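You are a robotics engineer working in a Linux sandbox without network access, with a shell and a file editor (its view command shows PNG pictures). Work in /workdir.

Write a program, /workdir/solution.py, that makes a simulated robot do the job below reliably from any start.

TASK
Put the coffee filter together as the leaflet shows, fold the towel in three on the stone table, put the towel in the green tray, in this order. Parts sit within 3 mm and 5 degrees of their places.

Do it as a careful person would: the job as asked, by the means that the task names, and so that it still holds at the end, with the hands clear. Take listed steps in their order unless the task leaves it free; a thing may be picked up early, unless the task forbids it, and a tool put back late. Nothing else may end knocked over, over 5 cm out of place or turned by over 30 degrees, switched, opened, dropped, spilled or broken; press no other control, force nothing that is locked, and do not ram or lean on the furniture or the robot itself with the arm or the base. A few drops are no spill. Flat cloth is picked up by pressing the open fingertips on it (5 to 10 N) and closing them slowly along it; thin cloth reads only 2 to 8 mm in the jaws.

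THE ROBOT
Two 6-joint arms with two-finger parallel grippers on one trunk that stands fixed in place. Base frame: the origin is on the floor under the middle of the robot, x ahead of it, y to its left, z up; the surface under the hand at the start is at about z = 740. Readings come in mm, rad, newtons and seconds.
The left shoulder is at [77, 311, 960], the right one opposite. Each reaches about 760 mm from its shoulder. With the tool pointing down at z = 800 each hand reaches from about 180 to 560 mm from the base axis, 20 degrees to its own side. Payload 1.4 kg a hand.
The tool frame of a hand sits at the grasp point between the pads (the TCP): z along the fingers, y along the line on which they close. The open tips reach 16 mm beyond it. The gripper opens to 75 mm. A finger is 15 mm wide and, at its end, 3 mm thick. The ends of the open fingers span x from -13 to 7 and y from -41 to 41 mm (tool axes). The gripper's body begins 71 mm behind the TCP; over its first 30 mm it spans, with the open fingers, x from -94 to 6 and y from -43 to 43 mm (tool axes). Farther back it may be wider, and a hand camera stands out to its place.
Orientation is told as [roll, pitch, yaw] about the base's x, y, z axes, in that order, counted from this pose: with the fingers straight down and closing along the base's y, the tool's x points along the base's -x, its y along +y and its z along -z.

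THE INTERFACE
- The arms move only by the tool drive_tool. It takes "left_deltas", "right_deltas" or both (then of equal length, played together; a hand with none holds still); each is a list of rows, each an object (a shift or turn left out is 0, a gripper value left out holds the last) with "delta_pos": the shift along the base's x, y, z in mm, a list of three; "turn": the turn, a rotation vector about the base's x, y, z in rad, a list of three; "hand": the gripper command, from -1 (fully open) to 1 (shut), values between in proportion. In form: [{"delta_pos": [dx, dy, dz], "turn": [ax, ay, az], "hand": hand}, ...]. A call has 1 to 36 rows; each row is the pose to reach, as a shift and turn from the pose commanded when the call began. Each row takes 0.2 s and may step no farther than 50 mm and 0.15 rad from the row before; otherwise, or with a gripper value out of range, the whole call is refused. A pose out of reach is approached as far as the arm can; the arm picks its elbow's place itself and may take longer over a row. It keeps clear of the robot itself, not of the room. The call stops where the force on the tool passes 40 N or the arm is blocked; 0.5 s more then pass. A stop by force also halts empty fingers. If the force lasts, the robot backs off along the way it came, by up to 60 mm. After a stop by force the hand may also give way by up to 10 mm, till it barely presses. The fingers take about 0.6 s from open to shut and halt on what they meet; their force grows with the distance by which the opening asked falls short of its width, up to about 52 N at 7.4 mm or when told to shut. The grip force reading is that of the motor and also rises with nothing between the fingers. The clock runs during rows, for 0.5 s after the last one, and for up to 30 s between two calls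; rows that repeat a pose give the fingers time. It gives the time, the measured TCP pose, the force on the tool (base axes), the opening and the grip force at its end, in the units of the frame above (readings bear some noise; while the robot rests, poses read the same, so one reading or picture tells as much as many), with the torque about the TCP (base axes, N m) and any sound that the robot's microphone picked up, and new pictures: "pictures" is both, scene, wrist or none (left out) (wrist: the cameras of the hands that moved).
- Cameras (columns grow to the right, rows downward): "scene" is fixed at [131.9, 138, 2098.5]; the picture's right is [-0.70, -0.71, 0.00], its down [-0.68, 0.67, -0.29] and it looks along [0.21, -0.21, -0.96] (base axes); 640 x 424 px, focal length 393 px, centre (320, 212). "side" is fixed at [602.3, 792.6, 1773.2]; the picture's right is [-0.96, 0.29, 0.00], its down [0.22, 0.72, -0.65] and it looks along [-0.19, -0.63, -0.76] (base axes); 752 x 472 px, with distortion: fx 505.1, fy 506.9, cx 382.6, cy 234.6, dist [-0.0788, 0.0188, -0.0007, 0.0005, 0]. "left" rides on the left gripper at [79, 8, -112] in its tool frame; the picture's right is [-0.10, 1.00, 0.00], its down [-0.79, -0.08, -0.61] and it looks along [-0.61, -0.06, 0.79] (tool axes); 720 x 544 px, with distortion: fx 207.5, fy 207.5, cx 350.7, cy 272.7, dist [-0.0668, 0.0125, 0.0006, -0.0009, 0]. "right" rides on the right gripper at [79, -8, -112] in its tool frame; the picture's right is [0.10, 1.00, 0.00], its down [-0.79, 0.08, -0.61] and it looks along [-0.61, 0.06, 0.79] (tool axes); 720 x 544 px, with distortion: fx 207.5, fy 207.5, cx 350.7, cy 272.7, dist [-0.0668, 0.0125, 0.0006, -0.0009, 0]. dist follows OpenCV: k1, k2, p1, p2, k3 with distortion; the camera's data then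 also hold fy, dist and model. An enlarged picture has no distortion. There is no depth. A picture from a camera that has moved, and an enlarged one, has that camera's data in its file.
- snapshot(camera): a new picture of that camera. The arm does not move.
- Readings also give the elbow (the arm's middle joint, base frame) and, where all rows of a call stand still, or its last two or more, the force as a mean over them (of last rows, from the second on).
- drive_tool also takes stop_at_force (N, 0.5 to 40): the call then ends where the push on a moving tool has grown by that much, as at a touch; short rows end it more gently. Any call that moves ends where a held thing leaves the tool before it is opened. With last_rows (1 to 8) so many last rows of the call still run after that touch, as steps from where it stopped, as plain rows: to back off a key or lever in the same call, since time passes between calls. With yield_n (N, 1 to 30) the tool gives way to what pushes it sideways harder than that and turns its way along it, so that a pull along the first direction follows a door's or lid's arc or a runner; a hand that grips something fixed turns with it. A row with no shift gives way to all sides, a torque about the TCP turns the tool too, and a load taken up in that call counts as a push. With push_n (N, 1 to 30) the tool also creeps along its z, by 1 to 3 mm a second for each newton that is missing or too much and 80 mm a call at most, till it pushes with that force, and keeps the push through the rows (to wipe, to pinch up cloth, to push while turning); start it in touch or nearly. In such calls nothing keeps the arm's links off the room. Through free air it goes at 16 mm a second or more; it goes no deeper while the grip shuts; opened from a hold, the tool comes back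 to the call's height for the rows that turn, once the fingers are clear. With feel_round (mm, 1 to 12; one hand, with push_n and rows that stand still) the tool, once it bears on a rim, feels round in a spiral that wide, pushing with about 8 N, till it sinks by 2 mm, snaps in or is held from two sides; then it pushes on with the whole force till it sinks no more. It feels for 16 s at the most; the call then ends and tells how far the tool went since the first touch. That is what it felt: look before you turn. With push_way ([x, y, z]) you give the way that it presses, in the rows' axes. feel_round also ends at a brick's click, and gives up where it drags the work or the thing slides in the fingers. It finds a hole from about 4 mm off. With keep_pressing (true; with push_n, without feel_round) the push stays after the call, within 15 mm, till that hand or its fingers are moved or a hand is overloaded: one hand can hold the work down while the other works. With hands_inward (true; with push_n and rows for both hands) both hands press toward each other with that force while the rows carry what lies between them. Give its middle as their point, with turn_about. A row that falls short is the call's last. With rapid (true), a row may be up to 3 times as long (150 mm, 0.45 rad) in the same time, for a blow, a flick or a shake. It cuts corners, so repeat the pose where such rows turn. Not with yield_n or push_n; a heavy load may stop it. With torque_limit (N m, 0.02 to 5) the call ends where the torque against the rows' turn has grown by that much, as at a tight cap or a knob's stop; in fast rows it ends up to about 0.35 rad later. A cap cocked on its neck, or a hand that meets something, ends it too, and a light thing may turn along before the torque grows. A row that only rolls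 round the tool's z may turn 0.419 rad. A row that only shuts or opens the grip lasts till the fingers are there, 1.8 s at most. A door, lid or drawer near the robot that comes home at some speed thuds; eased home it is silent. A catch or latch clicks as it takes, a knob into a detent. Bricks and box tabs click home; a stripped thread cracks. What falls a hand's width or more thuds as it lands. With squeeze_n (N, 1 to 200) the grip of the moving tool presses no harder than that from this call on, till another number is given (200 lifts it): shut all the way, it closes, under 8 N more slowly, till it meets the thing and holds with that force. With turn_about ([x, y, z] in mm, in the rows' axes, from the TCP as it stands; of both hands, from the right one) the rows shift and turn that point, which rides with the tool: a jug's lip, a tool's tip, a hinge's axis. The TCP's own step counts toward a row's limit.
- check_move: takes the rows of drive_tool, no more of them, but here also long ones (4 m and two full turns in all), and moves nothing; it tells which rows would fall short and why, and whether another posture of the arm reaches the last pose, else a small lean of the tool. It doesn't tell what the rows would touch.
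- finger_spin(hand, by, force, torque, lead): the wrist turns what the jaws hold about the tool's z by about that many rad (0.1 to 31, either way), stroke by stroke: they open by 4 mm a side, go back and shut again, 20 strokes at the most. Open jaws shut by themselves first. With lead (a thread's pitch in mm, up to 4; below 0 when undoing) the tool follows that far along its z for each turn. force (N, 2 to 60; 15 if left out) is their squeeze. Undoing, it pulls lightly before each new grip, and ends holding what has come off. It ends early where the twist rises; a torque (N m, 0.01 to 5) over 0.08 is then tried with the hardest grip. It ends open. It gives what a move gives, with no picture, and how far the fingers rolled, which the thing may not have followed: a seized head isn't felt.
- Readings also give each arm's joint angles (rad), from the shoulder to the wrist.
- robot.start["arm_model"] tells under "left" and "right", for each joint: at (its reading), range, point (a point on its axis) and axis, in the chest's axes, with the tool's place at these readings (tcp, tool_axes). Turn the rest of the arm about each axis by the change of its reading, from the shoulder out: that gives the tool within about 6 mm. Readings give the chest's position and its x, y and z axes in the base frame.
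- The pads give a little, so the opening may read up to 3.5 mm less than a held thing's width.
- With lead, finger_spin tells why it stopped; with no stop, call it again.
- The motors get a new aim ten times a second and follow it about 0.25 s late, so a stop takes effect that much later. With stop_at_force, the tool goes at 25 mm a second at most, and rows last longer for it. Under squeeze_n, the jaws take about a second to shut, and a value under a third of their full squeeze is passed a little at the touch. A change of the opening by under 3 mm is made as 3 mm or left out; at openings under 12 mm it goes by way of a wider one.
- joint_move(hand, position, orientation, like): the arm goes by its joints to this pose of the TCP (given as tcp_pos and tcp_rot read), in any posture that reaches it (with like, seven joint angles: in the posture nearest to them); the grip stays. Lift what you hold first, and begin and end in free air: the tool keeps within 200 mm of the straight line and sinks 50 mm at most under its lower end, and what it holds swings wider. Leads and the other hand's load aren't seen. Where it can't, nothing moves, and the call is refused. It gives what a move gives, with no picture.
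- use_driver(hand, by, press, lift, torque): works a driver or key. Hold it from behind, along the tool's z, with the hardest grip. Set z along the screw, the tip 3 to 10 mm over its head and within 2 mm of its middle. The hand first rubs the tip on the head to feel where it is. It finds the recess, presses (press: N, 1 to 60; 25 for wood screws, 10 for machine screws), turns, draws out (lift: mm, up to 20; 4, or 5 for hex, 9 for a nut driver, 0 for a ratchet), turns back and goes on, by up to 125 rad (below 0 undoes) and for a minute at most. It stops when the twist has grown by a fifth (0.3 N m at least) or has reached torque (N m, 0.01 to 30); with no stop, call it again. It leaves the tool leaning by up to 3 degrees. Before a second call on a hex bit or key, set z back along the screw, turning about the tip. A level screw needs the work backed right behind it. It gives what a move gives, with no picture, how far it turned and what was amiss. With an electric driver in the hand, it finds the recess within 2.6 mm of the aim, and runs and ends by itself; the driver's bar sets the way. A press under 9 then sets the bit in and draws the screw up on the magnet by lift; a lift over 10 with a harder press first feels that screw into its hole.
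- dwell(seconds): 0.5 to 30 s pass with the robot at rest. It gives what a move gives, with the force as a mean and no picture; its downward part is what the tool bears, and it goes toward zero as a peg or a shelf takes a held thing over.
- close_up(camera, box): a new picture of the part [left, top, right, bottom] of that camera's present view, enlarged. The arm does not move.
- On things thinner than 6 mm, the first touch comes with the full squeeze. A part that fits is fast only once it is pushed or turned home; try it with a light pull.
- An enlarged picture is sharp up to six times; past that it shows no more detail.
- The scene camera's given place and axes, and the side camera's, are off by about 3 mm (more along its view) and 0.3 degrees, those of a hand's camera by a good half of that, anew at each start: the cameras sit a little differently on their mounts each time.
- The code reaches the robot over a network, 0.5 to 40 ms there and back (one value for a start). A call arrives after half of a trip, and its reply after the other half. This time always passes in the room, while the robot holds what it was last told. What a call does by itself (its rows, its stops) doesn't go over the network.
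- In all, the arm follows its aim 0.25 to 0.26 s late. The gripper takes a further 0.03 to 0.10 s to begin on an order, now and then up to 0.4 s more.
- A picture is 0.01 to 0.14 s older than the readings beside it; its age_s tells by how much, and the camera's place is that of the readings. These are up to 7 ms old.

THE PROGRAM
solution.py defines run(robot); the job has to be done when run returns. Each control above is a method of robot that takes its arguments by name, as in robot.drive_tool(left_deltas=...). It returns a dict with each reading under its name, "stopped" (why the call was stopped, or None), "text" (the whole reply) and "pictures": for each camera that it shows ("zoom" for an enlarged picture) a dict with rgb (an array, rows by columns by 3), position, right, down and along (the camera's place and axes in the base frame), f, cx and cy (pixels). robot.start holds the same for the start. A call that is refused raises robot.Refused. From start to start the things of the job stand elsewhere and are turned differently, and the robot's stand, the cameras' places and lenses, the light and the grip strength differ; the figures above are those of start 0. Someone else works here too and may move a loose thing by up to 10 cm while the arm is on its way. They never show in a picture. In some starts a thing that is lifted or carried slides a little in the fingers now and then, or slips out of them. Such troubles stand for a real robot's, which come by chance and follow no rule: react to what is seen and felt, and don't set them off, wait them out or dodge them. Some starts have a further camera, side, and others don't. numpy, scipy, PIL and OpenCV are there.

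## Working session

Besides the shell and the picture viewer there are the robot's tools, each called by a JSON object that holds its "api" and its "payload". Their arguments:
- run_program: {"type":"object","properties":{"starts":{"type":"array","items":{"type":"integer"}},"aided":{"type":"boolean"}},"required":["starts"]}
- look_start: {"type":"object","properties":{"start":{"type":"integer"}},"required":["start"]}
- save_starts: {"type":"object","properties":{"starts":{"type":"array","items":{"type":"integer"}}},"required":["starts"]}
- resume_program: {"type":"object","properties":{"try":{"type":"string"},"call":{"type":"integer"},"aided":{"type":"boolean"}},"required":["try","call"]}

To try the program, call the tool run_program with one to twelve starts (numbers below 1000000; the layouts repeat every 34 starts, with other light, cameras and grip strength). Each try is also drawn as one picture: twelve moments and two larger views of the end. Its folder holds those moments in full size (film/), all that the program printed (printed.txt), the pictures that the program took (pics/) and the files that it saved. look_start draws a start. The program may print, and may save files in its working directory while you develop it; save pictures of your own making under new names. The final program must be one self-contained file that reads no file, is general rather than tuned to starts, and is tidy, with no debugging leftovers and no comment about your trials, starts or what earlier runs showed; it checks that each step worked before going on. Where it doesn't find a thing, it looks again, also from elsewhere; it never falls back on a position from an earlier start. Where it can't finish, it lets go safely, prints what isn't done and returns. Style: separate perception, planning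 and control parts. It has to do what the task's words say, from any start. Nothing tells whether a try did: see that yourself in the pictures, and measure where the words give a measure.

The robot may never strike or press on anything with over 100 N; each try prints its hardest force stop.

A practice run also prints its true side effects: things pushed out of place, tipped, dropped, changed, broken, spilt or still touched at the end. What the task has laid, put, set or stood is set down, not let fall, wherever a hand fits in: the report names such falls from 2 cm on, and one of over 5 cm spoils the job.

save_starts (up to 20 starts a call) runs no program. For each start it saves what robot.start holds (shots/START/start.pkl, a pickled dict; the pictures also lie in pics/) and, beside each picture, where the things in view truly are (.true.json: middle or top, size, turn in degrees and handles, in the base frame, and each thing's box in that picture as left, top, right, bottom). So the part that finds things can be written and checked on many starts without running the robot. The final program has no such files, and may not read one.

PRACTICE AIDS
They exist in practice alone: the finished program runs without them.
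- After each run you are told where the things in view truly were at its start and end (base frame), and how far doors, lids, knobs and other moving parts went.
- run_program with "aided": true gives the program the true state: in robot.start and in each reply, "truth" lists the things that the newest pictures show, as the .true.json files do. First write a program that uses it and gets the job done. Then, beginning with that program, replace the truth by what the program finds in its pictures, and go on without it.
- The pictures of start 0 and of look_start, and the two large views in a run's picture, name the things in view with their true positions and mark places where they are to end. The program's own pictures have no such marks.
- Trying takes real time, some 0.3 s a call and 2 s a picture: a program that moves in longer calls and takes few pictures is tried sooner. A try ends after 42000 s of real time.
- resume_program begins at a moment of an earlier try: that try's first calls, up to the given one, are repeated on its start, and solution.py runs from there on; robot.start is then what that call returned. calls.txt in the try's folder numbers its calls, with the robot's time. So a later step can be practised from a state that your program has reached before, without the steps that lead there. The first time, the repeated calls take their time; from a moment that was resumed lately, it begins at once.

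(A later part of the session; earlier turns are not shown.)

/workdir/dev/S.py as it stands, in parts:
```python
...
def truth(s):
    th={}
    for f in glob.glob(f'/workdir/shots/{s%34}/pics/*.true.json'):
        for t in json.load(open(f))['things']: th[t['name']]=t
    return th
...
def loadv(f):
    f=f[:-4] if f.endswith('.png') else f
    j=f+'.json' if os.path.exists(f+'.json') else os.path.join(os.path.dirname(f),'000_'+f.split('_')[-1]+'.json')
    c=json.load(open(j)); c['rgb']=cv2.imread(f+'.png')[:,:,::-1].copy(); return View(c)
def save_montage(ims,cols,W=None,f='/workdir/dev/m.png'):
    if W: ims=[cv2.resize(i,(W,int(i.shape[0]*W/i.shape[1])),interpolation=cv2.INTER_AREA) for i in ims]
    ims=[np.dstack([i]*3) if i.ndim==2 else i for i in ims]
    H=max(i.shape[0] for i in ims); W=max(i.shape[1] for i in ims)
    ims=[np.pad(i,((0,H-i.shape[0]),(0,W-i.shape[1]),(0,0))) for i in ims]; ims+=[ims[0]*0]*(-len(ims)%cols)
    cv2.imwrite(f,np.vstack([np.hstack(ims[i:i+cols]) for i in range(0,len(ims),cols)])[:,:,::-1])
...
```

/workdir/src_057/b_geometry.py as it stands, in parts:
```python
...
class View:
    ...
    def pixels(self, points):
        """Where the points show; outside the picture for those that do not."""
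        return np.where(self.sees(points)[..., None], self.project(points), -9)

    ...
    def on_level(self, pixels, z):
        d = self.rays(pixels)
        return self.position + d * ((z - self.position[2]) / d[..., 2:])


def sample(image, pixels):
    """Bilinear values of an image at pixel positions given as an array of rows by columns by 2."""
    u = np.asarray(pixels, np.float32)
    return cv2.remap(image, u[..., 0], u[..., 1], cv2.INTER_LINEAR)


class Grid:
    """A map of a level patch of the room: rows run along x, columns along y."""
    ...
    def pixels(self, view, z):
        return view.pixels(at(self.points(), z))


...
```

{"api": "run_program", "payload": {"starts": [1001,1002,1003,1004,1005,1006,1007,1008,1009,1010,1011,1012], "aided": false}}

```text
start 1001: the program ran to its end; ended at 677 s after 501 calls; force stops 0; side effects: none; picture: runs/058_start1001/film.png
truly, at the start (base frame, mm): plain filter cup middle [548.0, 228.0, 777.0], turned -107.0 degrees; pierced filter chamber middle [373.0, 297.0, 782.0], turned -158.0 degrees; filter plunger middle [290.0, 302.0, 773.0], turned -64.0 degrees; filter lid middle [472.0, 285.0, 761.0], turned 83.0 degrees; towel middle [516.0, -39.0, 763.0], its own corners [[563.0, -44.0, 741.0], [525.0, -153.0, 741.0], [543.0, -118.0, 765.0], [554.0, 100.0, 741.0]], 21% lying open; stone table top [595.0, -50.0, 740.0], turned -90.0 degrees; towel tray top [410.0, -299.0, 744.0], turned -96.0 degrees; green tray middle [410.0, -299.0, 751.0], turned -96.0 degrees; coffee filter board middle [438.0, 289.0, 744.0], turned -97.0 degrees
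truly, at the end (base frame, mm): plain filter cup middle [536.0, 316.0, 777.0], turned -95.0 degrees; pierced filter chamber middle [535.0, 316.0, 833.0], turned -150.0 degrees; filter plunger middle [534.0, 316.0, 831.0], turned -94.0 degrees; filter lid middle [534.0, 315.0, 873.0], turned 65.0 degrees; towel middle [422.0, -302.0, 747.0], its own corners [[575.0, -266.0, 745.0], [297.0, -218.0, 745.0], [267.0, -337.0, 745.0], [533.0, -393.0, 767.0]], 36% lying open; stone table top [595.0, -50.0, 740.0], turned -90.0 degrees; towel tray top [411.0, -297.0, 744.0], turned -96.0 degrees; green tray middle [411.0, -297.0, 751.0], turned -96.0 degrees; coffee filter board middle [438.0, 289.0, 744.0], turned -97.0 degrees

start 1002: the program ran to its end; ended at 478 s after 375 calls; force stops 0; side effects: none; picture: runs/058_start1002/film.png
truly, at the start (base frame, mm): plain filter cup middle [589.0, 187.0, 776.0], turned 110.0 degrees; pierced filter chamber middle [587.0, 276.0, 780.0], turned -50.0 degrees; filter plunger middle [294.0, 280.0, 770.0], turned -36.0 degrees; filter lid middle [326.0, 133.0, 760.0], turned 92.0 degrees; towel middle [423.0, -103.0, 759.0], its own corners [[476.0, -99.0, 741.0], [448.0, -193.0, 741.0], [430.0, -208.0, 749.0], [319.0, -25.0, 741.0]], 24% lying open; stone table top [595.0, -100.0, 740.0], turned -90.0 degrees; towel tray top [406.0, -390.0, 744.0], turned -98.0 degrees; green tray middle [406.0, -390.0, 751.0], turned -98.0 degrees; coffee filter board middle [428.0, 210.0, 744.0], turned -87.0 degrees
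truly, at the end (base frame, mm): plain filter cup middle [470.0, 215.0, 777.0], turned 34.0 degrees; pierced filter chamber middle [470.0, 215.0, 833.0], turned -61.0 degrees; filter plunger middle [470.0, 215.0, 831.0], turned 4.0 degrees; filter lid middle [470.0, 215.0, 873.0], turned 111.0 degrees; towel middle [423.0, -389.0, 748.0], its own corners [[538.0, -489.0, 745.0], [276.0, -420.0, 745.0], [291.0, -318.0, 745.0], [569.0, -348.0, 745.0]], 37% lying open; stone table top [595.0, -100.0, 740.0], turned -90.0 degrees; towel tray top [411.0, -390.0, 744.0], turned -96.0 degrees; green tray middle [411.0, -390.0, 751.0], turned -96.0 degrees; coffee filter board middle [428.0, 210.0, 744.0], turned -87.0 degrees

start 1003: the program ran to its end; ended at 1159 s after 763 calls; force stops 0; side effects: none; picture: runs/058_start1003/film.png
truly, at the start (base frame, mm): plain filter cup middle [533.0, 164.0, 776.0], turned -52.0 degrees; pierced filter chamber middle [339.0, 163.0, 782.0], turned 91.0 degrees; filter plunger middle [216.0, 98.0, 771.0], turned 155.0 degrees; filter lid middle [409.0, 165.0, 761.0], turned 91.0 degrees; towel middle [385.0, -124.0, 770.0], its own corners [[435.0, -132.0, 741.0], [400.0, -218.0, 741.0], [434.0, -193.0, 776.0], [354.0, -12.0, 741.0]], 16% lying open; stone table top [545.0, -150.0, 740.0], turned -90.0 degrees; towel tray top [376.0, -465.0, 744.0], turned -90.0 degrees; coffee filter board middle [374.0, 164.0, 744.0], turned -89.0 degrees; green tray middle [376.0, -465.0, 751.0], turned -90.0 degrees
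truly, at the end (base frame, mm): plain filter cup middle [486.0, 197.0, 777.0], turned -47.0 degrees; pierced filter chamber middle [485.0, 197.0, 833.0], turned 104.0 degrees; filter plunger middle [486.0, 196.0, 831.0], turned 171.0 degrees; filter lid middle [486.0, 198.0, 873.0], turned 53.0 degrees; towel middle [383.0, -468.0, 748.0], its own corners [[512.0, -545.0, 758.0], [245.0, -523.0, 749.0], [244.0, -400.0, 745.0], [523.0, -413.0, 745.0]], 35% lying open; stone table top [545.0, -150.0, 740.0], turned -90.0 degrees; towel tray top [375.0, -460.0, 744.0], turned -90.0 degrees; green tray middle [375.0, -460.0, 751.0], turned -90.0 degrees; coffee filter board middle [374.0, 164.0, 744.0], turned -89.0 degrees

start 1004: the program ran to its end; ended at 1038 s after 693 calls; force stops 0; side effects: none; picture: runs/058_start1004/film.png
truly, at the start (base frame, mm): plain filter cup middle [522.0, 301.0, 777.0], turned 0.0 degrees; pierced filter chamber middle [450.0, 219.0, 778.0], turned 78.0 degrees; filter plunger middle [273.0, 354.0, 773.0], turned -101.0 degrees; filter lid middle [354.0, 268.0, 761.0], turned 75.0 degrees; towel middle [335.0, 17.0, 764.0], its own corners [[394.0, 20.0, 741.0], [385.0, -72.0, 741.0], [361.0, -94.0, 742.0], [269.0, 21.0, 757.0]], 18% lying open; stone table top [545.0, 0.0, 740.0], turned -90.0 degrees; towel tray top [370.0, -239.0, 744.0], turned -105.0 degrees; coffee filter board middle [385.0, 307.0, 744.0], turned -94.0 degrees; green tray middle [370.0, -239.0, 751.0], turned -105.0 degrees
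truly, at the end (base frame, mm): plain filter cup middle [487.0, 307.0, 777.0], turned 26.0 degrees; pierced filter chamber middle [487.0, 307.0, 833.0], turned 91.0 degrees; filter plunger middle [486.0, 306.0, 831.0], turned -163.0 degrees; filter lid middle [488.0, 307.0, 873.0], turned 83.0 degrees; towel middle [361.0, -231.0, 751.0], its own corners [[206.0, -264.0, 767.0], [472.0, -328.0, 745.0], [516.0, -189.0, 766.0], [242.0, -135.0, 750.0]], 38% lying open; stone table top [545.0, 0.0, 740.0], turned -90.0 degrees; towel tray top [367.0, -239.0, 744.0], turned -106.0 degrees; coffee filter board middle [385.0, 307.0, 744.0], turned -94.0 degrees; green tray middle [367.0, -239.0, 751.0], turned -106.0 degrees

start 1005: the program ran to its end; ended at 616 s after 450 calls; force stops 0; side effects: none; picture: runs/058_start1005/film.png
truly, at the start (base frame, mm): plain filter cup middle [247.0, 187.0, 774.0], turned -2.0 degrees; pierced filter chamber middle [344.0, 297.0, 782.0], turned 2.0 degrees; filter plunger middle [257.0, 329.0, 773.0], turned 26.0 degrees; filter lid middle [422.0, 345.0, 758.0], turned 4.0 degrees; towel middle [381.0, -62.0, 764.0], its own corners [[422.0, -56.0, 741.0], [394.0, -155.0, 741.0], [406.0, -154.0, 761.0], [314.0, -8.0, 773.0]], 18% lying open; stone table top [545.0, -50.0, 740.0], turned -90.0 degrees; towel tray top [380.0, -394.0, 744.0], turned -85.0 degrees; coffee filter board middle [349.0, 267.0, 744.0], turned -90.0 degrees; green tray middle [380.0, -394.0, 751.0], turned -85.0 degrees
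truly, at the end (base frame, mm): plain filter cup middle [443.0, 265.0, 777.0], turned 16.0 degrees; pierced filter chamber middle [443.0, 264.0, 833.0], turned -5.0 degrees; filter plunger middle [443.0, 263.0, 831.0], turned -48.0 degrees; filter lid middle [444.0, 264.0, 873.0], turned -9.0 degrees; towel middle [383.0, -401.0, 748.0], its own corners [[513.0, -322.0, 745.0], [232.0, -363.0, 746.0], [248.0, -464.0, 764.0], [525.0, -443.0, 759.0]], 35% lying open; stone table top [545.0, -50.0, 740.0], turned -90.0 degrees; towel tray top [385.0, -398.0, 744.0], turned -84.0 degrees; coffee filter board middle [349.0, 267.0, 744.0], turned -90.0 degrees; green tray middle [385.0, -398.0, 751.0], turned -84.0 degrees

start 1006: the program ran to its end; ended at 691 s after 470 calls; force stops 0; side effects: none; picture: runs/058_start1006/film.png
truly, at the start (base frame, mm): plain filter cup middle [465.0, 303.0, 777.0], turned -28.0 degrees; pierced filter chamber middle [340.0, 330.0, 779.0], turned 102.0 degrees; filter plunger middle [297.0, 217.0, 773.0], turned 76.0 degrees; filter lid middle [392.0, 197.0, 761.0], turned -38.0 degrees; towel middle [502.0, -46.0, 761.0], its own corners [[542.0, -58.0, 741.0], [489.0, -134.0, 745.0], [522.0, -134.0, 763.0], [519.0, 75.0, 741.0]], 19% lying open; stone table top [595.0, -50.0, 740.0], turned -90.0 degrees; towel tray top [427.0, -311.0, 744.0], turned -94.0 degrees; coffee filter board middle [403.0, 258.0, 744.0], turned -83.0 degrees; green tray middle [427.0, -311.0, 751.0], turned -94.0 degrees
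truly, at the end (base frame, mm): plain filter cup middle [467.0, 303.0, 777.0], turned -28.0 degrees; pierced filter chamber middle [467.0, 303.0, 833.0], turned 95.0 degrees; filter plunger middle [467.0, 302.0, 831.0], turned 121.0 degrees; filter lid middle [467.0, 303.0, 873.0], turned -23.0 degrees; towel middle [435.0, -322.0, 749.0], its own corners [[538.0, -398.0, 780.0], [285.0, -365.0, 760.0], [303.0, -244.0, 745.0], [581.0, -269.0, 745.0]], 34% lying open; stone table top [595.0, -50.0, 740.0], turned -90.0 degrees; towel tray top [422.0, -308.0, 744.0], turned -93.0 degrees; green tray middle [422.0, -308.0, 751.0], turned -93.0 degrees; coffee filter board middle [403.0, 258.0, 744.0], turned -83.0 degrees

start 1007: the program ran to its end; ended at 745 s after 518 calls; force stops 0; side effects: none; picture: runs/058_start1007/film.png
truly, at the start (base frame, mm): plain filter cup middle [505.0, 349.0, 777.0], turned 122.0 degrees; pierced filter chamber middle [379.0, 295.0, 782.0], turned -157.0 degrees; filter plunger middle [305.0, 430.0, 771.0], turned 129.0 degrees; filter lid middle [268.0, 295.0, 758.0], turned -113.0 degrees; towel middle [484.0, 71.0, 764.0], its own corners [[532.0, 61.0, 741.0], [515.0, -48.0, 741.0], [507.0, -15.0, 758.0], [495.0, 210.0, 741.0]], 21% lying open; stone table top [595.0, 50.0, 740.0], turned -90.0 degrees; towel tray top [421.0, -183.0, 744.0], turned -88.0 degrees; green tray middle [421.0, -183.0, 751.0], turned -88.0 degrees; coffee filter board middle [432.0, 350.0, 744.0], turned -93.0 degrees
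truly, at the end (base frame, mm): plain filter cup middle [470.0, 348.0, 777.0], turned 124.0 degrees; pierced filter chamber middle [471.0, 348.0, 833.0], turned -147.0 degrees; filter plunger middle [470.0, 348.0, 831.0], turned 107.0 degrees; filter lid middle [471.0, 349.0, 873.0], turned 175.0 degrees; towel middle [423.0, -187.0, 749.0], its own corners [[560.0, -263.0, 745.0], [288.0, -258.0, 755.0], [279.0, -131.0, 750.0], [560.0, -118.0, 745.0]], 38% lying open; stone table top [595.0, 50.0, 740.0], turned -90.0 degrees; towel tray top [421.0, -183.0, 744.0], turned -87.0 degrees; coffee filter board middle [432.0, 350.0, 744.0], turned -93.0 degrees; green tray middle [421.0, -183.0, 751.0], turned -87.0 degrees

start 1008: the program ran to its end; ended at 753 s after 515 calls; force stops 0; side effects: none; picture: runs/058_start1008/film.png
truly, at the start (base frame, mm): plain filter cup middle [549.0, 227.0, 777.0], turned -105.0 degrees; pierced filter chamber middle [441.0, 234.0, 782.0], turned 107.0 degrees; filter plunger middle [300.0, 336.0, 771.0], turned 175.0 degrees; filter lid middle [278.0, 183.0, 758.0], turned -88.0 degrees; towel middle [459.0, -85.0, 767.0], its own corners [[502.0, -104.0, 741.0], [451.0, -160.0, 741.0], [502.0, -169.0, 756.0], [407.0, -60.0, 799.0]], 15% lying open; stone table top [595.0, -50.0, 740.0], turned -90.0 degrees; towel tray top [420.0, -321.0, 744.0], turned -72.0 degrees; green tray middle [420.0, -321.0, 751.0], turned -72.0 degrees; coffee filter board middle [430.0, 260.0, 744.0], turned -90.0 degrees
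truly, at the end (base frame, mm): plain filter cup middle [478.0, 301.0, 777.0], turned -74.0 degrees; pierced filter chamber middle [477.0, 301.0, 833.0], turned 93.0 degrees; filter plunger middle [477.0, 301.0, 831.0], turned 135.0 degrees; filter lid middle [477.0, 302.0, 873.0], turned -28.0 degrees; towel middle [423.0, -318.0, 749.0], its own corners [[573.0, -341.0, 754.0], [318.0, -429.0, 756.0], [274.0, -278.0, 745.0], [531.0, -262.0, 748.0]], 36% lying open; stone table top [595.0, -50.0, 740.0], turned -90.0 degrees; towel tray top [419.0, -319.0, 744.0], turned -71.0 degrees; green tray middle [419.0, -319.0, 751.0], turned -71.0 degrees; coffee filter board middle [430.0, 260.0, 744.0], turned -90.0 degrees

start 1009: the program ran to its end; ended at 967 s after 792 calls; force stops 0; side effects: none; picture: runs/058_start1009/film.png
truly, at the start (base frame, mm): plain filter cup middle [554.0, 230.0, 774.0], turned -28.0 degrees; pierced filter chamber middle [332.0, 367.0, 782.0], turned -103.0 degrees; filter plunger middle [265.0, 301.0, 773.0], turned -111.0 degrees; filter lid middle [435.0, 310.0, 761.0], turned 80.0 degrees; towel middle [421.0, -11.0, 763.0], its own corners [[475.0, -23.0, 741.0], [427.0, -109.0, 741.0], [452.0, -87.0, 771.0], [406.0, 109.0, 741.0]], 20% lying open; stone table top [545.0, 0.0, 740.0], turned -90.0 degrees; towel tray top [361.0, -253.0, 744.0], turned -102.0 degrees; coffee filter board middle [400.0, 316.0, 744.0], turned -100.0 degrees; green tray middle [361.0, -253.0, 751.0], turned -102.0 degrees
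truly, at the end (base frame, mm): plain filter cup middle [506.0, 295.0, 777.0], turned -9.0 degrees; pierced filter chamber middle [506.0, 295.0, 833.0], turned -146.0 degrees; filter plunger middle [505.0, 295.0, 831.0], turned -180.0 degrees; filter lid middle [504.0, 295.0, 873.0], turned 97.0 degrees; towel middle [368.0, -245.0, 749.0], its own corners [[515.0, -202.0, 745.0], [234.0, -176.0, 749.0], [224.0, -289.0, 763.0], [497.0, -316.0, 745.0]], 34% lying open; stone table top [545.0, 0.0, 740.0], turned -90.0 degrees; towel tray top [363.0, -254.0, 744.0], turned -103.0 degrees; coffee filter board middle [400.0, 316.0, 744.0], turned -100.0 degrees; green tray middle [363.0, -254.0, 751.0], turned -103.0 degrees

start 1010: the program ran to its end; ended at 559 s after 423 calls; force stops 0; side effects: none; picture: runs/058_start1010/film.png
truly, at the start (base frame, mm): plain filter cup middle [516.0, 312.0, 777.0], turned 38.0 degrees; pierced filter chamber middle [267.0, 263.0, 782.0], turned -90.0 degrees; filter plunger middle [360.0, 230.0, 771.0], turned -90.0 degrees; filter lid middle [406.0, 311.0, 761.0], turned 94.0 degrees; towel middle [425.0, -60.0, 767.0], its own corners [[469.0, -68.0, 741.0], [435.0, -156.0, 741.0], [451.0, -132.0, 765.0], [351.0, 12.0, 741.0]], 17% lying open; stone table top [545.0, -50.0, 740.0], turned -90.0 degrees; towel tray top [377.0, -311.0, 744.0], turned -83.0 degrees; coffee filter board middle [371.0, 308.0, 744.0], turned -86.0 degrees; green tray middle [377.0, -311.0, 751.0], turned -83.0 degrees
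truly, at the end (base frame, mm): plain filter cup middle [470.0, 346.0, 777.0], turned 43.0 degrees; pierced filter chamber middle [469.0, 346.0, 833.0], turned -118.0 degrees; filter plunger middle [470.0, 346.0, 831.0], turned -71.0 degrees; filter lid middle [468.0, 345.0, 873.0], turned 75.0 degrees; towel middle [371.0, -308.0, 748.0], its own corners [[518.0, -360.0, 751.0], [244.0, -389.0, 757.0], [227.0, -264.0, 745.0], [500.0, -226.0, 745.0]], 36% lying open; stone table top [545.0, -50.0, 740.0], turned -90.0 degrees; towel tray top [373.0, -311.0, 744.0], turned -83.0 degrees; coffee filter board middle [371.0, 308.0, 744.0], turned -86.0 degrees; green tray middle [373.0, -311.0, 751.0], turned -83.0 degrees

start 1011: the program ran to its end; ended at 856 s after 639 calls; force stops 0; side effects: none; picture: runs/058_start1011/film.png
truly, at the start (base frame, mm): plain filter cup middle [517.0, 305.0, 777.0], turned -135.0 degrees; pierced filter chamber middle [271.0, 292.0, 779.0], turned 89.0 degrees; filter plunger middle [323.0, 214.0, 773.0], turned -86.0 degrees; filter lid middle [416.0, 193.0, 761.0], turned 110.0 degrees; towel middle [495.0, -51.0, 763.0], its own corners [[541.0, -52.0, 741.0], [520.0, -154.0, 741.0], [537.0, -134.0, 766.0], [507.0, 54.0, 741.0]], 22% lying open; stone table top [595.0, -50.0, 740.0], turned -90.0 degrees; towel tray top [403.0, -402.0, 744.0], turned -77.0 degrees; coffee filter board middle [397.0, 234.0, 744.0], turned -80.0 degrees; green tray middle [403.0, -402.0, 751.0], turned -77.0 degrees
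truly, at the end (base frame, mm): plain filter cup middle [476.0, 270.0, 777.0], turned -139.0 degrees; pierced filter chamber middle [476.0, 270.0, 833.0], turned 70.0 degrees; filter plunger middle [475.0, 269.0, 831.0], turned -72.0 degrees; filter lid middle [477.0, 270.0, 873.0], turned 123.0 degrees; towel middle [385.0, -414.0, 748.0], its own corners [[522.0, -460.0, 748.0], [264.0, -505.0, 747.0], [232.0, -413.0, 747.0], [494.0, -316.0, 764.0]], 36% lying open; stone table top [595.0, -50.0, 740.0], turned -90.0 degrees; towel tray top [398.0, -404.0, 744.0], turned -76.0 degrees; green tray middle [398.0, -404.0, 751.0], turned -76.0 degrees; coffee filter board middle [397.0, 234.0, 744.0], turned -80.0 degrees

start 1012: the program ran to its end; ended at 505 s after 393 calls; force stops 0; side effects: none; picture: runs/058_start1012/film.png
truly, at the start (base frame, mm): plain filter cup middle [471.0, 193.0, 775.0], turned 101.0 degrees; pierced filter chamber middle [300.0, 181.0, 780.0], turned -120.0 degrees; filter plunger middle [266.0, 315.0, 770.0], turned 42.0 degrees; filter lid middle [468.0, 271.0, 761.0], turned 94.0 degrees; towel middle [447.0, -4.0, 765.0], its own corners [[497.0, -13.0, 741.0], [463.0, -102.0, 741.0], [459.0, -91.0, 743.0], [472.0, 127.0, 741.0]], 20% lying open; stone table top [595.0, -50.0, 740.0], turned -90.0 degrees; towel tray top [384.0, -338.0, 744.0], turned -92.0 degrees; coffee filter board middle [433.0, 269.0, 744.0], turned -86.0 degrees; green tray middle [384.0, -338.0, 751.0], turned -92.0 degrees
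truly, at the end (base frame, mm): plain filter cup middle [389.0, 267.0, 777.0], turned 112.0 degrees; pierced filter chamber middle [389.0, 268.0, 833.0], turned -94.0 degrees; filter plunger middle [391.0, 267.0, 831.0], turned -37.0 degrees; filter lid middle [390.0, 268.0, 873.0], turned 127.0 degrees; towel middle [389.0, -343.0, 747.0], its own corners [[518.0, -422.0, 752.0], [243.0, -389.0, 753.0], [253.0, -274.0, 747.0], [535.0, -294.0, 745.0]], 34% lying open; stone table top [595.0, -50.0, 740.0], turned -90.0 degrees; towel tray top [384.0, -337.0, 744.0], turned -92.0 degrees; green tray middle [384.0, -337.0, 751.0], turned -92.0 degrees; coffee filter board middle [433.0, 269.0, 744.0], turned -86.0 degrees
```

```bash
cd /workdir; cp -r src src_058; cp solution.py notes/solution_058.py; cat runs/058_start*/printed.txt; ls runs/058_start1001 runs/058_start1001/film; ls runs/058_start1001/pics | tail -12; cat dev/pick.py | head -40; cat dev/S.py
```

```text
runs/058_start1001:
calls.txt
film
film.png
pics
printed.txt
solution.py

runs/058_start1001/film:
00_0s.png
01_31s.png
02_69s.png
03_105s.png
04_144s.png
05_200s.png
06_248s.png
07_348s.png
08_471s.png
09_561s.png
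10_643s.png
11_677s.png
526_scene.json
526_scene.png
527_zoom.json
527_zoom.png
540_scene.json
540_scene.png
541_zoom.json
541_zoom.png
544_zoom.json
544_zoom.png
545_zoom.json
545_zoom.png
import sys,cv2,numpy as np,glob
run,cols,W=sys.argv[1],int(sys.argv[2]),int(sys.argv[3]); ims=[]
for a in sys.argv[4:]:
    s,ns=a.split(':')
    for f in (sorted(glob.glob(f'/workdir/runs/{run}_start{s}/top_*.png')) if ns=='*' else [f'/workdir/runs/{run}_start{s}/top_%03d.png'%int(n) for n in ns.split(',')]): ims.append(cv2.resize(cv2.imread(f),(W,W),interpolation=cv2.INTER_AREA))
ims+=[ims[0]*0]*(-len(ims)%cols); cv2.imwrite('/workdir/dev/m.png',np.vstack([np.hstack(ims[i:i+cols]) for i in range(0,len(ims),cols)]))
# loads the current src modules into one namespace:  from S import *
import glob as _g, json, os, pickle, sys, time, glob
for _f in sorted(_g.glob('/workdir/src/*.py')): exec(compile(open(_f).read(),_f,'exec'),globals())
np.set_printoptions(precision=2,suppress=True,linewidth=170)
def truth(s):
    th={}
    for f in glob.glob(f'/workdir/shots/{s%34}/pics/*.true.json'):
        for t in json.load(open(f))['things']: th[t['name']]=t
    return th
def start(s): return pickle.load(open(f'/workdir/shots/{s}/start.pkl','rb'))
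def loadv(f):
    f=f[:-4] if f.endswith('.png') else f
    j=f+'.json' if os.path.exists(f+'.json') else os.path.join(os.path.dirname(f),'000_'+f.split('_')[-1]+'.json')
    c=json.load(open(j)); c['rgb']=cv2.imread(f+'.png')[:,:,::-1].copy(); return View(c)
def save_montage(ims,cols,W=None,f='/workdir/dev/m.png'):
    if W: ims=[cv2.resize(i,(W,int(i.shape[0]*W/i.shape[1])),interpolation=cv2.INTER_AREA) for i in ims]
    ims=[np.dstack([i]*3) if i.ndim==2 else i for i in ims]
    H=max(i.shape[0] for i in ims); W=max(i.shape[1] for i in ims)
    ims=[np.pad(i,((0,H-i.shape[0]),(0,W-i.shape[1]),(0,0))) for i in ims]; ims+=[ims[0]*0]*(-len(ims)%cols)
    cv2.imwrite(f,np.vstack([np.hstack(ims[i:i+cols]) for i in range(0,len(ims),cols)])[:,:,::-1])
sys.modules['<run_path>']=sys.modules[__name__]
def scatter(x,y,c,title='',W=480):
    im=np.full((W,W,3),255,np.uint8); x,y=np.asarray(x,float),np.asarray(y,float)
    if not len(x): return im
    lo=np.array([x.min(),y.min()]); hi=np.array([x.max(),y.max()])+1e-6; P=lambda a,b:(int(35+(a-lo[0])/(hi[0]-lo[0])*(W-45)),int(W-25-(b-lo[1])/(hi[1]-lo[1])*(W-50)))
    for k in (0,1):
        st=10**np.floor(np.log10(hi[k]-lo[k])); st=st/5 if (hi[k]-lo[k])/st<2 else st/2 if (hi[k]-lo[k])/st<5 else st
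        for t in np.arange(np.ceil(lo[k]/st)*st,hi[k],st):
            a,b=(P(t,lo[1]),P(t,hi[1])) if k==0 else (P(lo[0],t),P(hi[0],t)); cv2.line(im,a,b,(220,220,220)); cv2.putText(im,'%g'%round(t,4),(a[0]-12,W-8) if k==0 else (0,a[1]+4),0,.4,(0,0,0))
    for a,b,k in zip(x,y,np.broadcast_to(c,x.shape)): cv2.circle(im,P(a,b),2,[(0,0,255),(255,0,0),(0,160,0),(0,0,0)][int(k)],-1)
    cv2.putText(im,title,(40,15),0,.5,(0,0,0)); return im
def loadp(f):
    class U(pickle.Unpickler):
        def find_class(s,m,n):
            return globals()[n] if n in globals() and not m.startswith('numpy') else super().find_class(m,n)
    return U(open(f,'rb')).load()
def cloth_of(f):
    v,t,slabs,to,origin,count,col,lane,tag,hid=loadp(f); hid=np.unpackbits(hid)[:count*count].reshape(count,count)>0
    sl={n:Rect(p[:2],p[2],*SLABS[n][0]) for n,p in slabs.items()}; tb=table_frame(sl['tray'],sl['board'])
    c=Cloth(v,origin+count*.75,count*.75,col,lambda xy:(tb.distance(xy)>40)|(sl['board'].distance(xy)<4),lambda xy:cv2.dilate(cv2.resize(hid.astype(np.uint8),xy.shape[:2]),disc(int(os.environ.get('DIL',0))))>0)
    c.lane,c.C,c.tag,c.view=lane,np.array(t['own_corners'])+to,tag,v; return c
```

```bash
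cd /workdir/dev; cat > ends.py <<'EOF'
# last enlarged scene picture of each start of a run, rectified onto the table
from S import *
run=sys.argv[1]; W=int(sys.argv[2]) if len(sys.argv)>2 else 330; ims=[]
for d in sorted(glob.glob(f'/workdir/runs/{run}_start*')):
    for f in sorted(glob.glob(d+'/pics/*_zoom.png'),key=lambda f:-int(os.path.basename(f).split('_')[0])):
        v=loadv(f)
        if v.position[2]>1500: break
    else: continue
    c=v.on_level(v.size/2,745.); g=Grid(c,220,440/W); im=sample(v.rgb,g.pixels(v,748.))[::-1,::-1].copy()
    cv2.putText(im,d.split('start')[-1],(4,16),0,.55,(0,0,255),2); ims.append(im)
save_montage(ims,4)
EOF
python3 ends.py 058
```

```text
(no output)
```

View /workdir/dev/m.png

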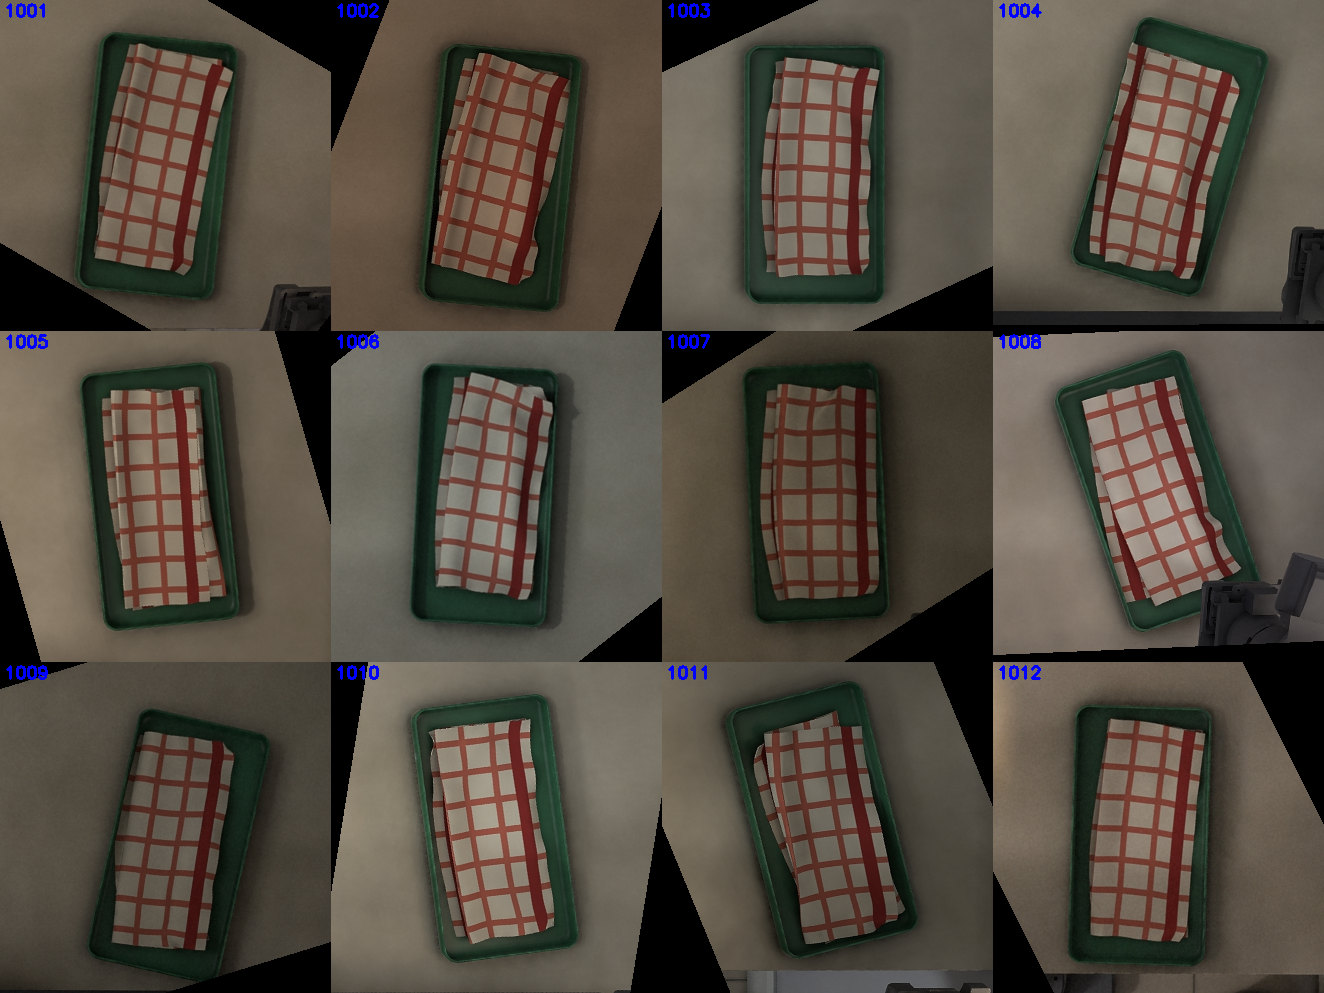

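```bash
cd /workdir/dev; cat t58.py; cat off.py; python3 t58.py; python3 - <<'EOF'
from S import *
for s in (14,32):
    print(s)
    for n,t in truth(s).items(): print('  ',n,{k:v for k,v in t.items() if k not in('name','box')})
EOF
```

```text
from off import *
import json,glob
ims=[]
for s in (14,32):
    T,rig,B,sc=setup(s); v=View(start(s)['pictures']['scene']); k=2.0
    x,y=np.mgrid[1000:-200:-k,500:-1000:-k]; px=v.project(np.c_[x.ravel(),y.ravel(),0*x.ravel()+740]).reshape(*x.shape,2).astype(np.float32)
    im=np.clip(cv2.remap(v.rgb,px[...,0],px[...,1],cv2.INTER_LINEAR)*1.3,0,255).astype(np.uint8); P=lambda p:(int((500-p[1])/k),int((1000-p[0])/k))
    for side,arm in rig.arms.items():
        for r,c in((500,(0,255,0)),(650,(255,255,0)),(62,(255,0,0))): cv2.circle(im,P(arm.kinematics.base),int(r/k),c,1)
    cv2.polylines(im,[np.array([P(p) for p in B.table.corners()])],True,(0,255,255))
    for n in('tray','board'): cv2.polylines(im,[np.array([P(p) for p in B.slab(n).corners()])],True,(255,0,255))
    cv2.line(im,P((163,500)),P((163,-500)),(255,0,0))
    for xx in range(0,1000,200): cv2.putText(im,str(xx),P((xx,495)),0,.5,(255,255,255),1)
    for yy in range(-800,500,200): cv2.putText(im,str(yy),P((-190,yy)),0,.5,(255,255,255),1)
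    ims.append(im)
    for n,t in T.items(): print(s,n,{a:t[a] for a in t if a in('centre','top','size','yaw')})
save_montage(ims,2)
from S import *
class R0:
    def __init__(s,st): s.start=st
def setup(s):
    T=truth(s); st=start(s); rig=Rig(R0(st)); B=Bench(rig)
    sc=View(st['pictures']['scene'])
    def slab(n,tn):
        if tn in T: return np.r_[T[tn]['centre'][:2],np.radians(T[tn]['yaw']+90)]
        return find_slab(sc,n)
    B.slabs={'tray':slab('tray','green tray'),'board':slab('board','coffee filter board')}
    B.table=table_frame(B.slab("tray"),B.slab("board"))
    for h in SIDES: rig.arms[h].aim=B.rest_pose(h)
    posts=[(*T[n]['centre'][:2],32.,895. if 'cup' in n else 825.) for n in T if 'filter' in n and 'board' not in n]
    B.posts=posts
    return T,rig,B,sc
14 plain filter cup {'centre': [322.0, -41.0, 777.0], 'size': [56.0, 56.0, 58.0], 'yaw': 1.0}
14 pierced filter chamber {'centre': [556.0, -161.0, 782.0], 'size': [56.0, 55.0, 68.0], 'yaw': -131.0}
14 filter plunger {'centre': [375.0, 34.0, 773.0], 'size': [46.0, 46.0, 50.0], 'yaw': 134.0}
14 filter lid {'centre': [451.0, -129.0, 761.0], 'size': [56.0, 56.0, 26.0], 'yaw': 45.0}
14 towel {'centre': [319.0, -360.0, 762.0]}
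14 stone table {'top': [350.0, -421.0, 740.0], 'size': [1190.0, 780.0], 'yaw': -135.0}
14 towel tray {'top': [35.0, -461.0, 744.0], 'size': [174.0, 334.0], 'yaw': -134.0}
14 green tray {'centre': [35.0, -461.0, 751.0], 'size': [180.0, 340.0, 22.0], 'yaw': -134.0}
14 coffee filter board {'centre': [426.0, -105.0, 744.0], 'size': [130.0, 300.0, 8.0], 'yaw': -135.0}
32 plain filter cup {'centre': [718.0, -186.0, 775.0], 'size': [56.0, 56.0, 58.0], 'yaw': 18.0}
32 pierced filter chamber {'centre': [506.0, -131.0, 782.0], 'size': [56.0, 55.0, 68.0], 'yaw': 25.0}
32 filter plunger {'centre': [444.0, -28.0, 770.0], 'size': [46.0, 46.0, 50.0], 'yaw': 42.0}
32 filter lid {'centre': [596.0, -161.0, 761.0], 'size': [56.0, 56.0, 26.0], 'yaw': 41.0}
32 towel {'centre': [334.0, -346.0, 768.0]}
32 stone table {'top': [456.0, -456.0, 740.0], 'size': [1190.0, 780.0], 'yaw': -135.0}
32 towel tray {'top': [141.0, -505.0, 744.0], 'size': [174.0, 334.0], 'yaw': -123.0}
32 green tray {'centre': [141.0, -505.0, 751.0], 'size': [180.0, 340.0, 22.0], 'yaw': -123.0}
14
   plain filter cup {'centre': [322.0, -41.0, 777.0], 'size': [56.0, 56.0, 58.0], 'yaw': 1.0, 'tilt': 0, 'foot_top_z': [748.0, 806.0]}
   pierced filter chamber {'centre': [556.0, -161.0, 782.0], 'size': [56.0, 55.0, 68.0], 'yaw': -131.0, 'tilt': 0, 'foot_top_z': [748.0, 816.0]}
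   filter plunger {'centre': [375.0, 34.0, 773.0], 'size': [46.0, 46.0, 50.0], 'yaw': 134.0, 'tilt': 0, 'foot_top_z': [748.0, 798.0]}
   filter lid {'centre': [451.0, -129.0, 761.0], 'size': [56.0, 56.0, 26.0], 'yaw': 45.0, 'tilt': 0, 'foot_top_z': [748.0, 774.0]}
   towel {'centre': [319.0, -360.0, 762.0], 'corners': [[357.0, -266.0, 751.0], [235.0, -445.0, 743.0], [254.0, -459.0, 747.0], [438.0, -299.0, 741.0]], 'top_z': 800.0, 'own_corners': [[338.0, -398.0, 741.0], [236.0, -412.0, 741.0], [274.0, -429.0, 776.0], [438.0, -299.0, 741.0]], 'lies_open': 0.21}
   stone table {'top': [350.0, -421.0, 740.0], 'size': [1190.0, 780.0], 'yaw': -135.0}
   towel tray {'top': [35.0, -461.0, 744.0], 'size': [174.0, 334.0], 'yaw': -134.0}
   green tray {'centre': [35.0, -461.0, 751.0], 'size': [180.0, 340.0, 22.0], 'yaw': -134.0, 'tilt': 0, 'foot_top_z': [740.0, 762.0]}
   coffee filter board {'centre': [426.0, -105.0, 744.0], 'size': [130.0, 300.0, 8.0], 'yaw': -135.0, 'tilt': 0, 'foot_top_z': [740.0, 748.0]}
32
   plain filter cup {'centre': [718.0, -186.0, 775.0], 'size': [56.0, 56.0, 58.0], 'yaw': 18.0, 'tilt': 15, 'foot_top_z': [738.0, 813.0]}
   pierced filter chamber {'centre': [506.0, -131.0, 782.0], 'size': [56.0, 55.0, 68.0], 'yaw': 25.0, 'tilt': 0, 'foot_top_z': [748.0, 816.0]}
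   filter plunger {'centre': [444.0, -28.0, 770.0], 'size': [46.0, 46.0, 50.0], 'yaw': 42.0, 'tilt': 15, 'foot_top_z': [740.0, 800.0]}
   filter lid {'centre': [596.0, -161.0, 761.0], 'size': [56.0, 56.0, 26.0], 'yaw': 41.0, 'tilt': 0, 'foot_top_z': [748.0, 774.0]}
   towel {'centre': [334.0, -346.0, 768.0], 'corners': [[279.0, -297.0, 741.0], [300.0, -464.0, 750.0], [349.0, -438.0, 757.0], [375.0, -250.0, 741.0]], 'top_z': 818.0, 'own_corners': [[361.0, -383.0, 741.0], [281.0, -419.0, 741.0], [308.0, -426.0, 763.0], [321.0, -259.0, 791.0]], 'lies_open': 0.17}
   stone table {'top': [456.0, -456.0, 740.0], 'size': [1190.0, 780.0], 'yaw': -135.0}
   towel tray {'top': [141.0, -505.0, 744.0], 'size': [174.0, 334.0], 'yaw': -123.0}
   green tray {'centre': [141.0, -505.0, 751.0], 'size': [180.0, 340.0, 22.0], 'yaw': -123.0, 'tilt': 0, 'foot_top_z': [740.0, 762.0]}
```

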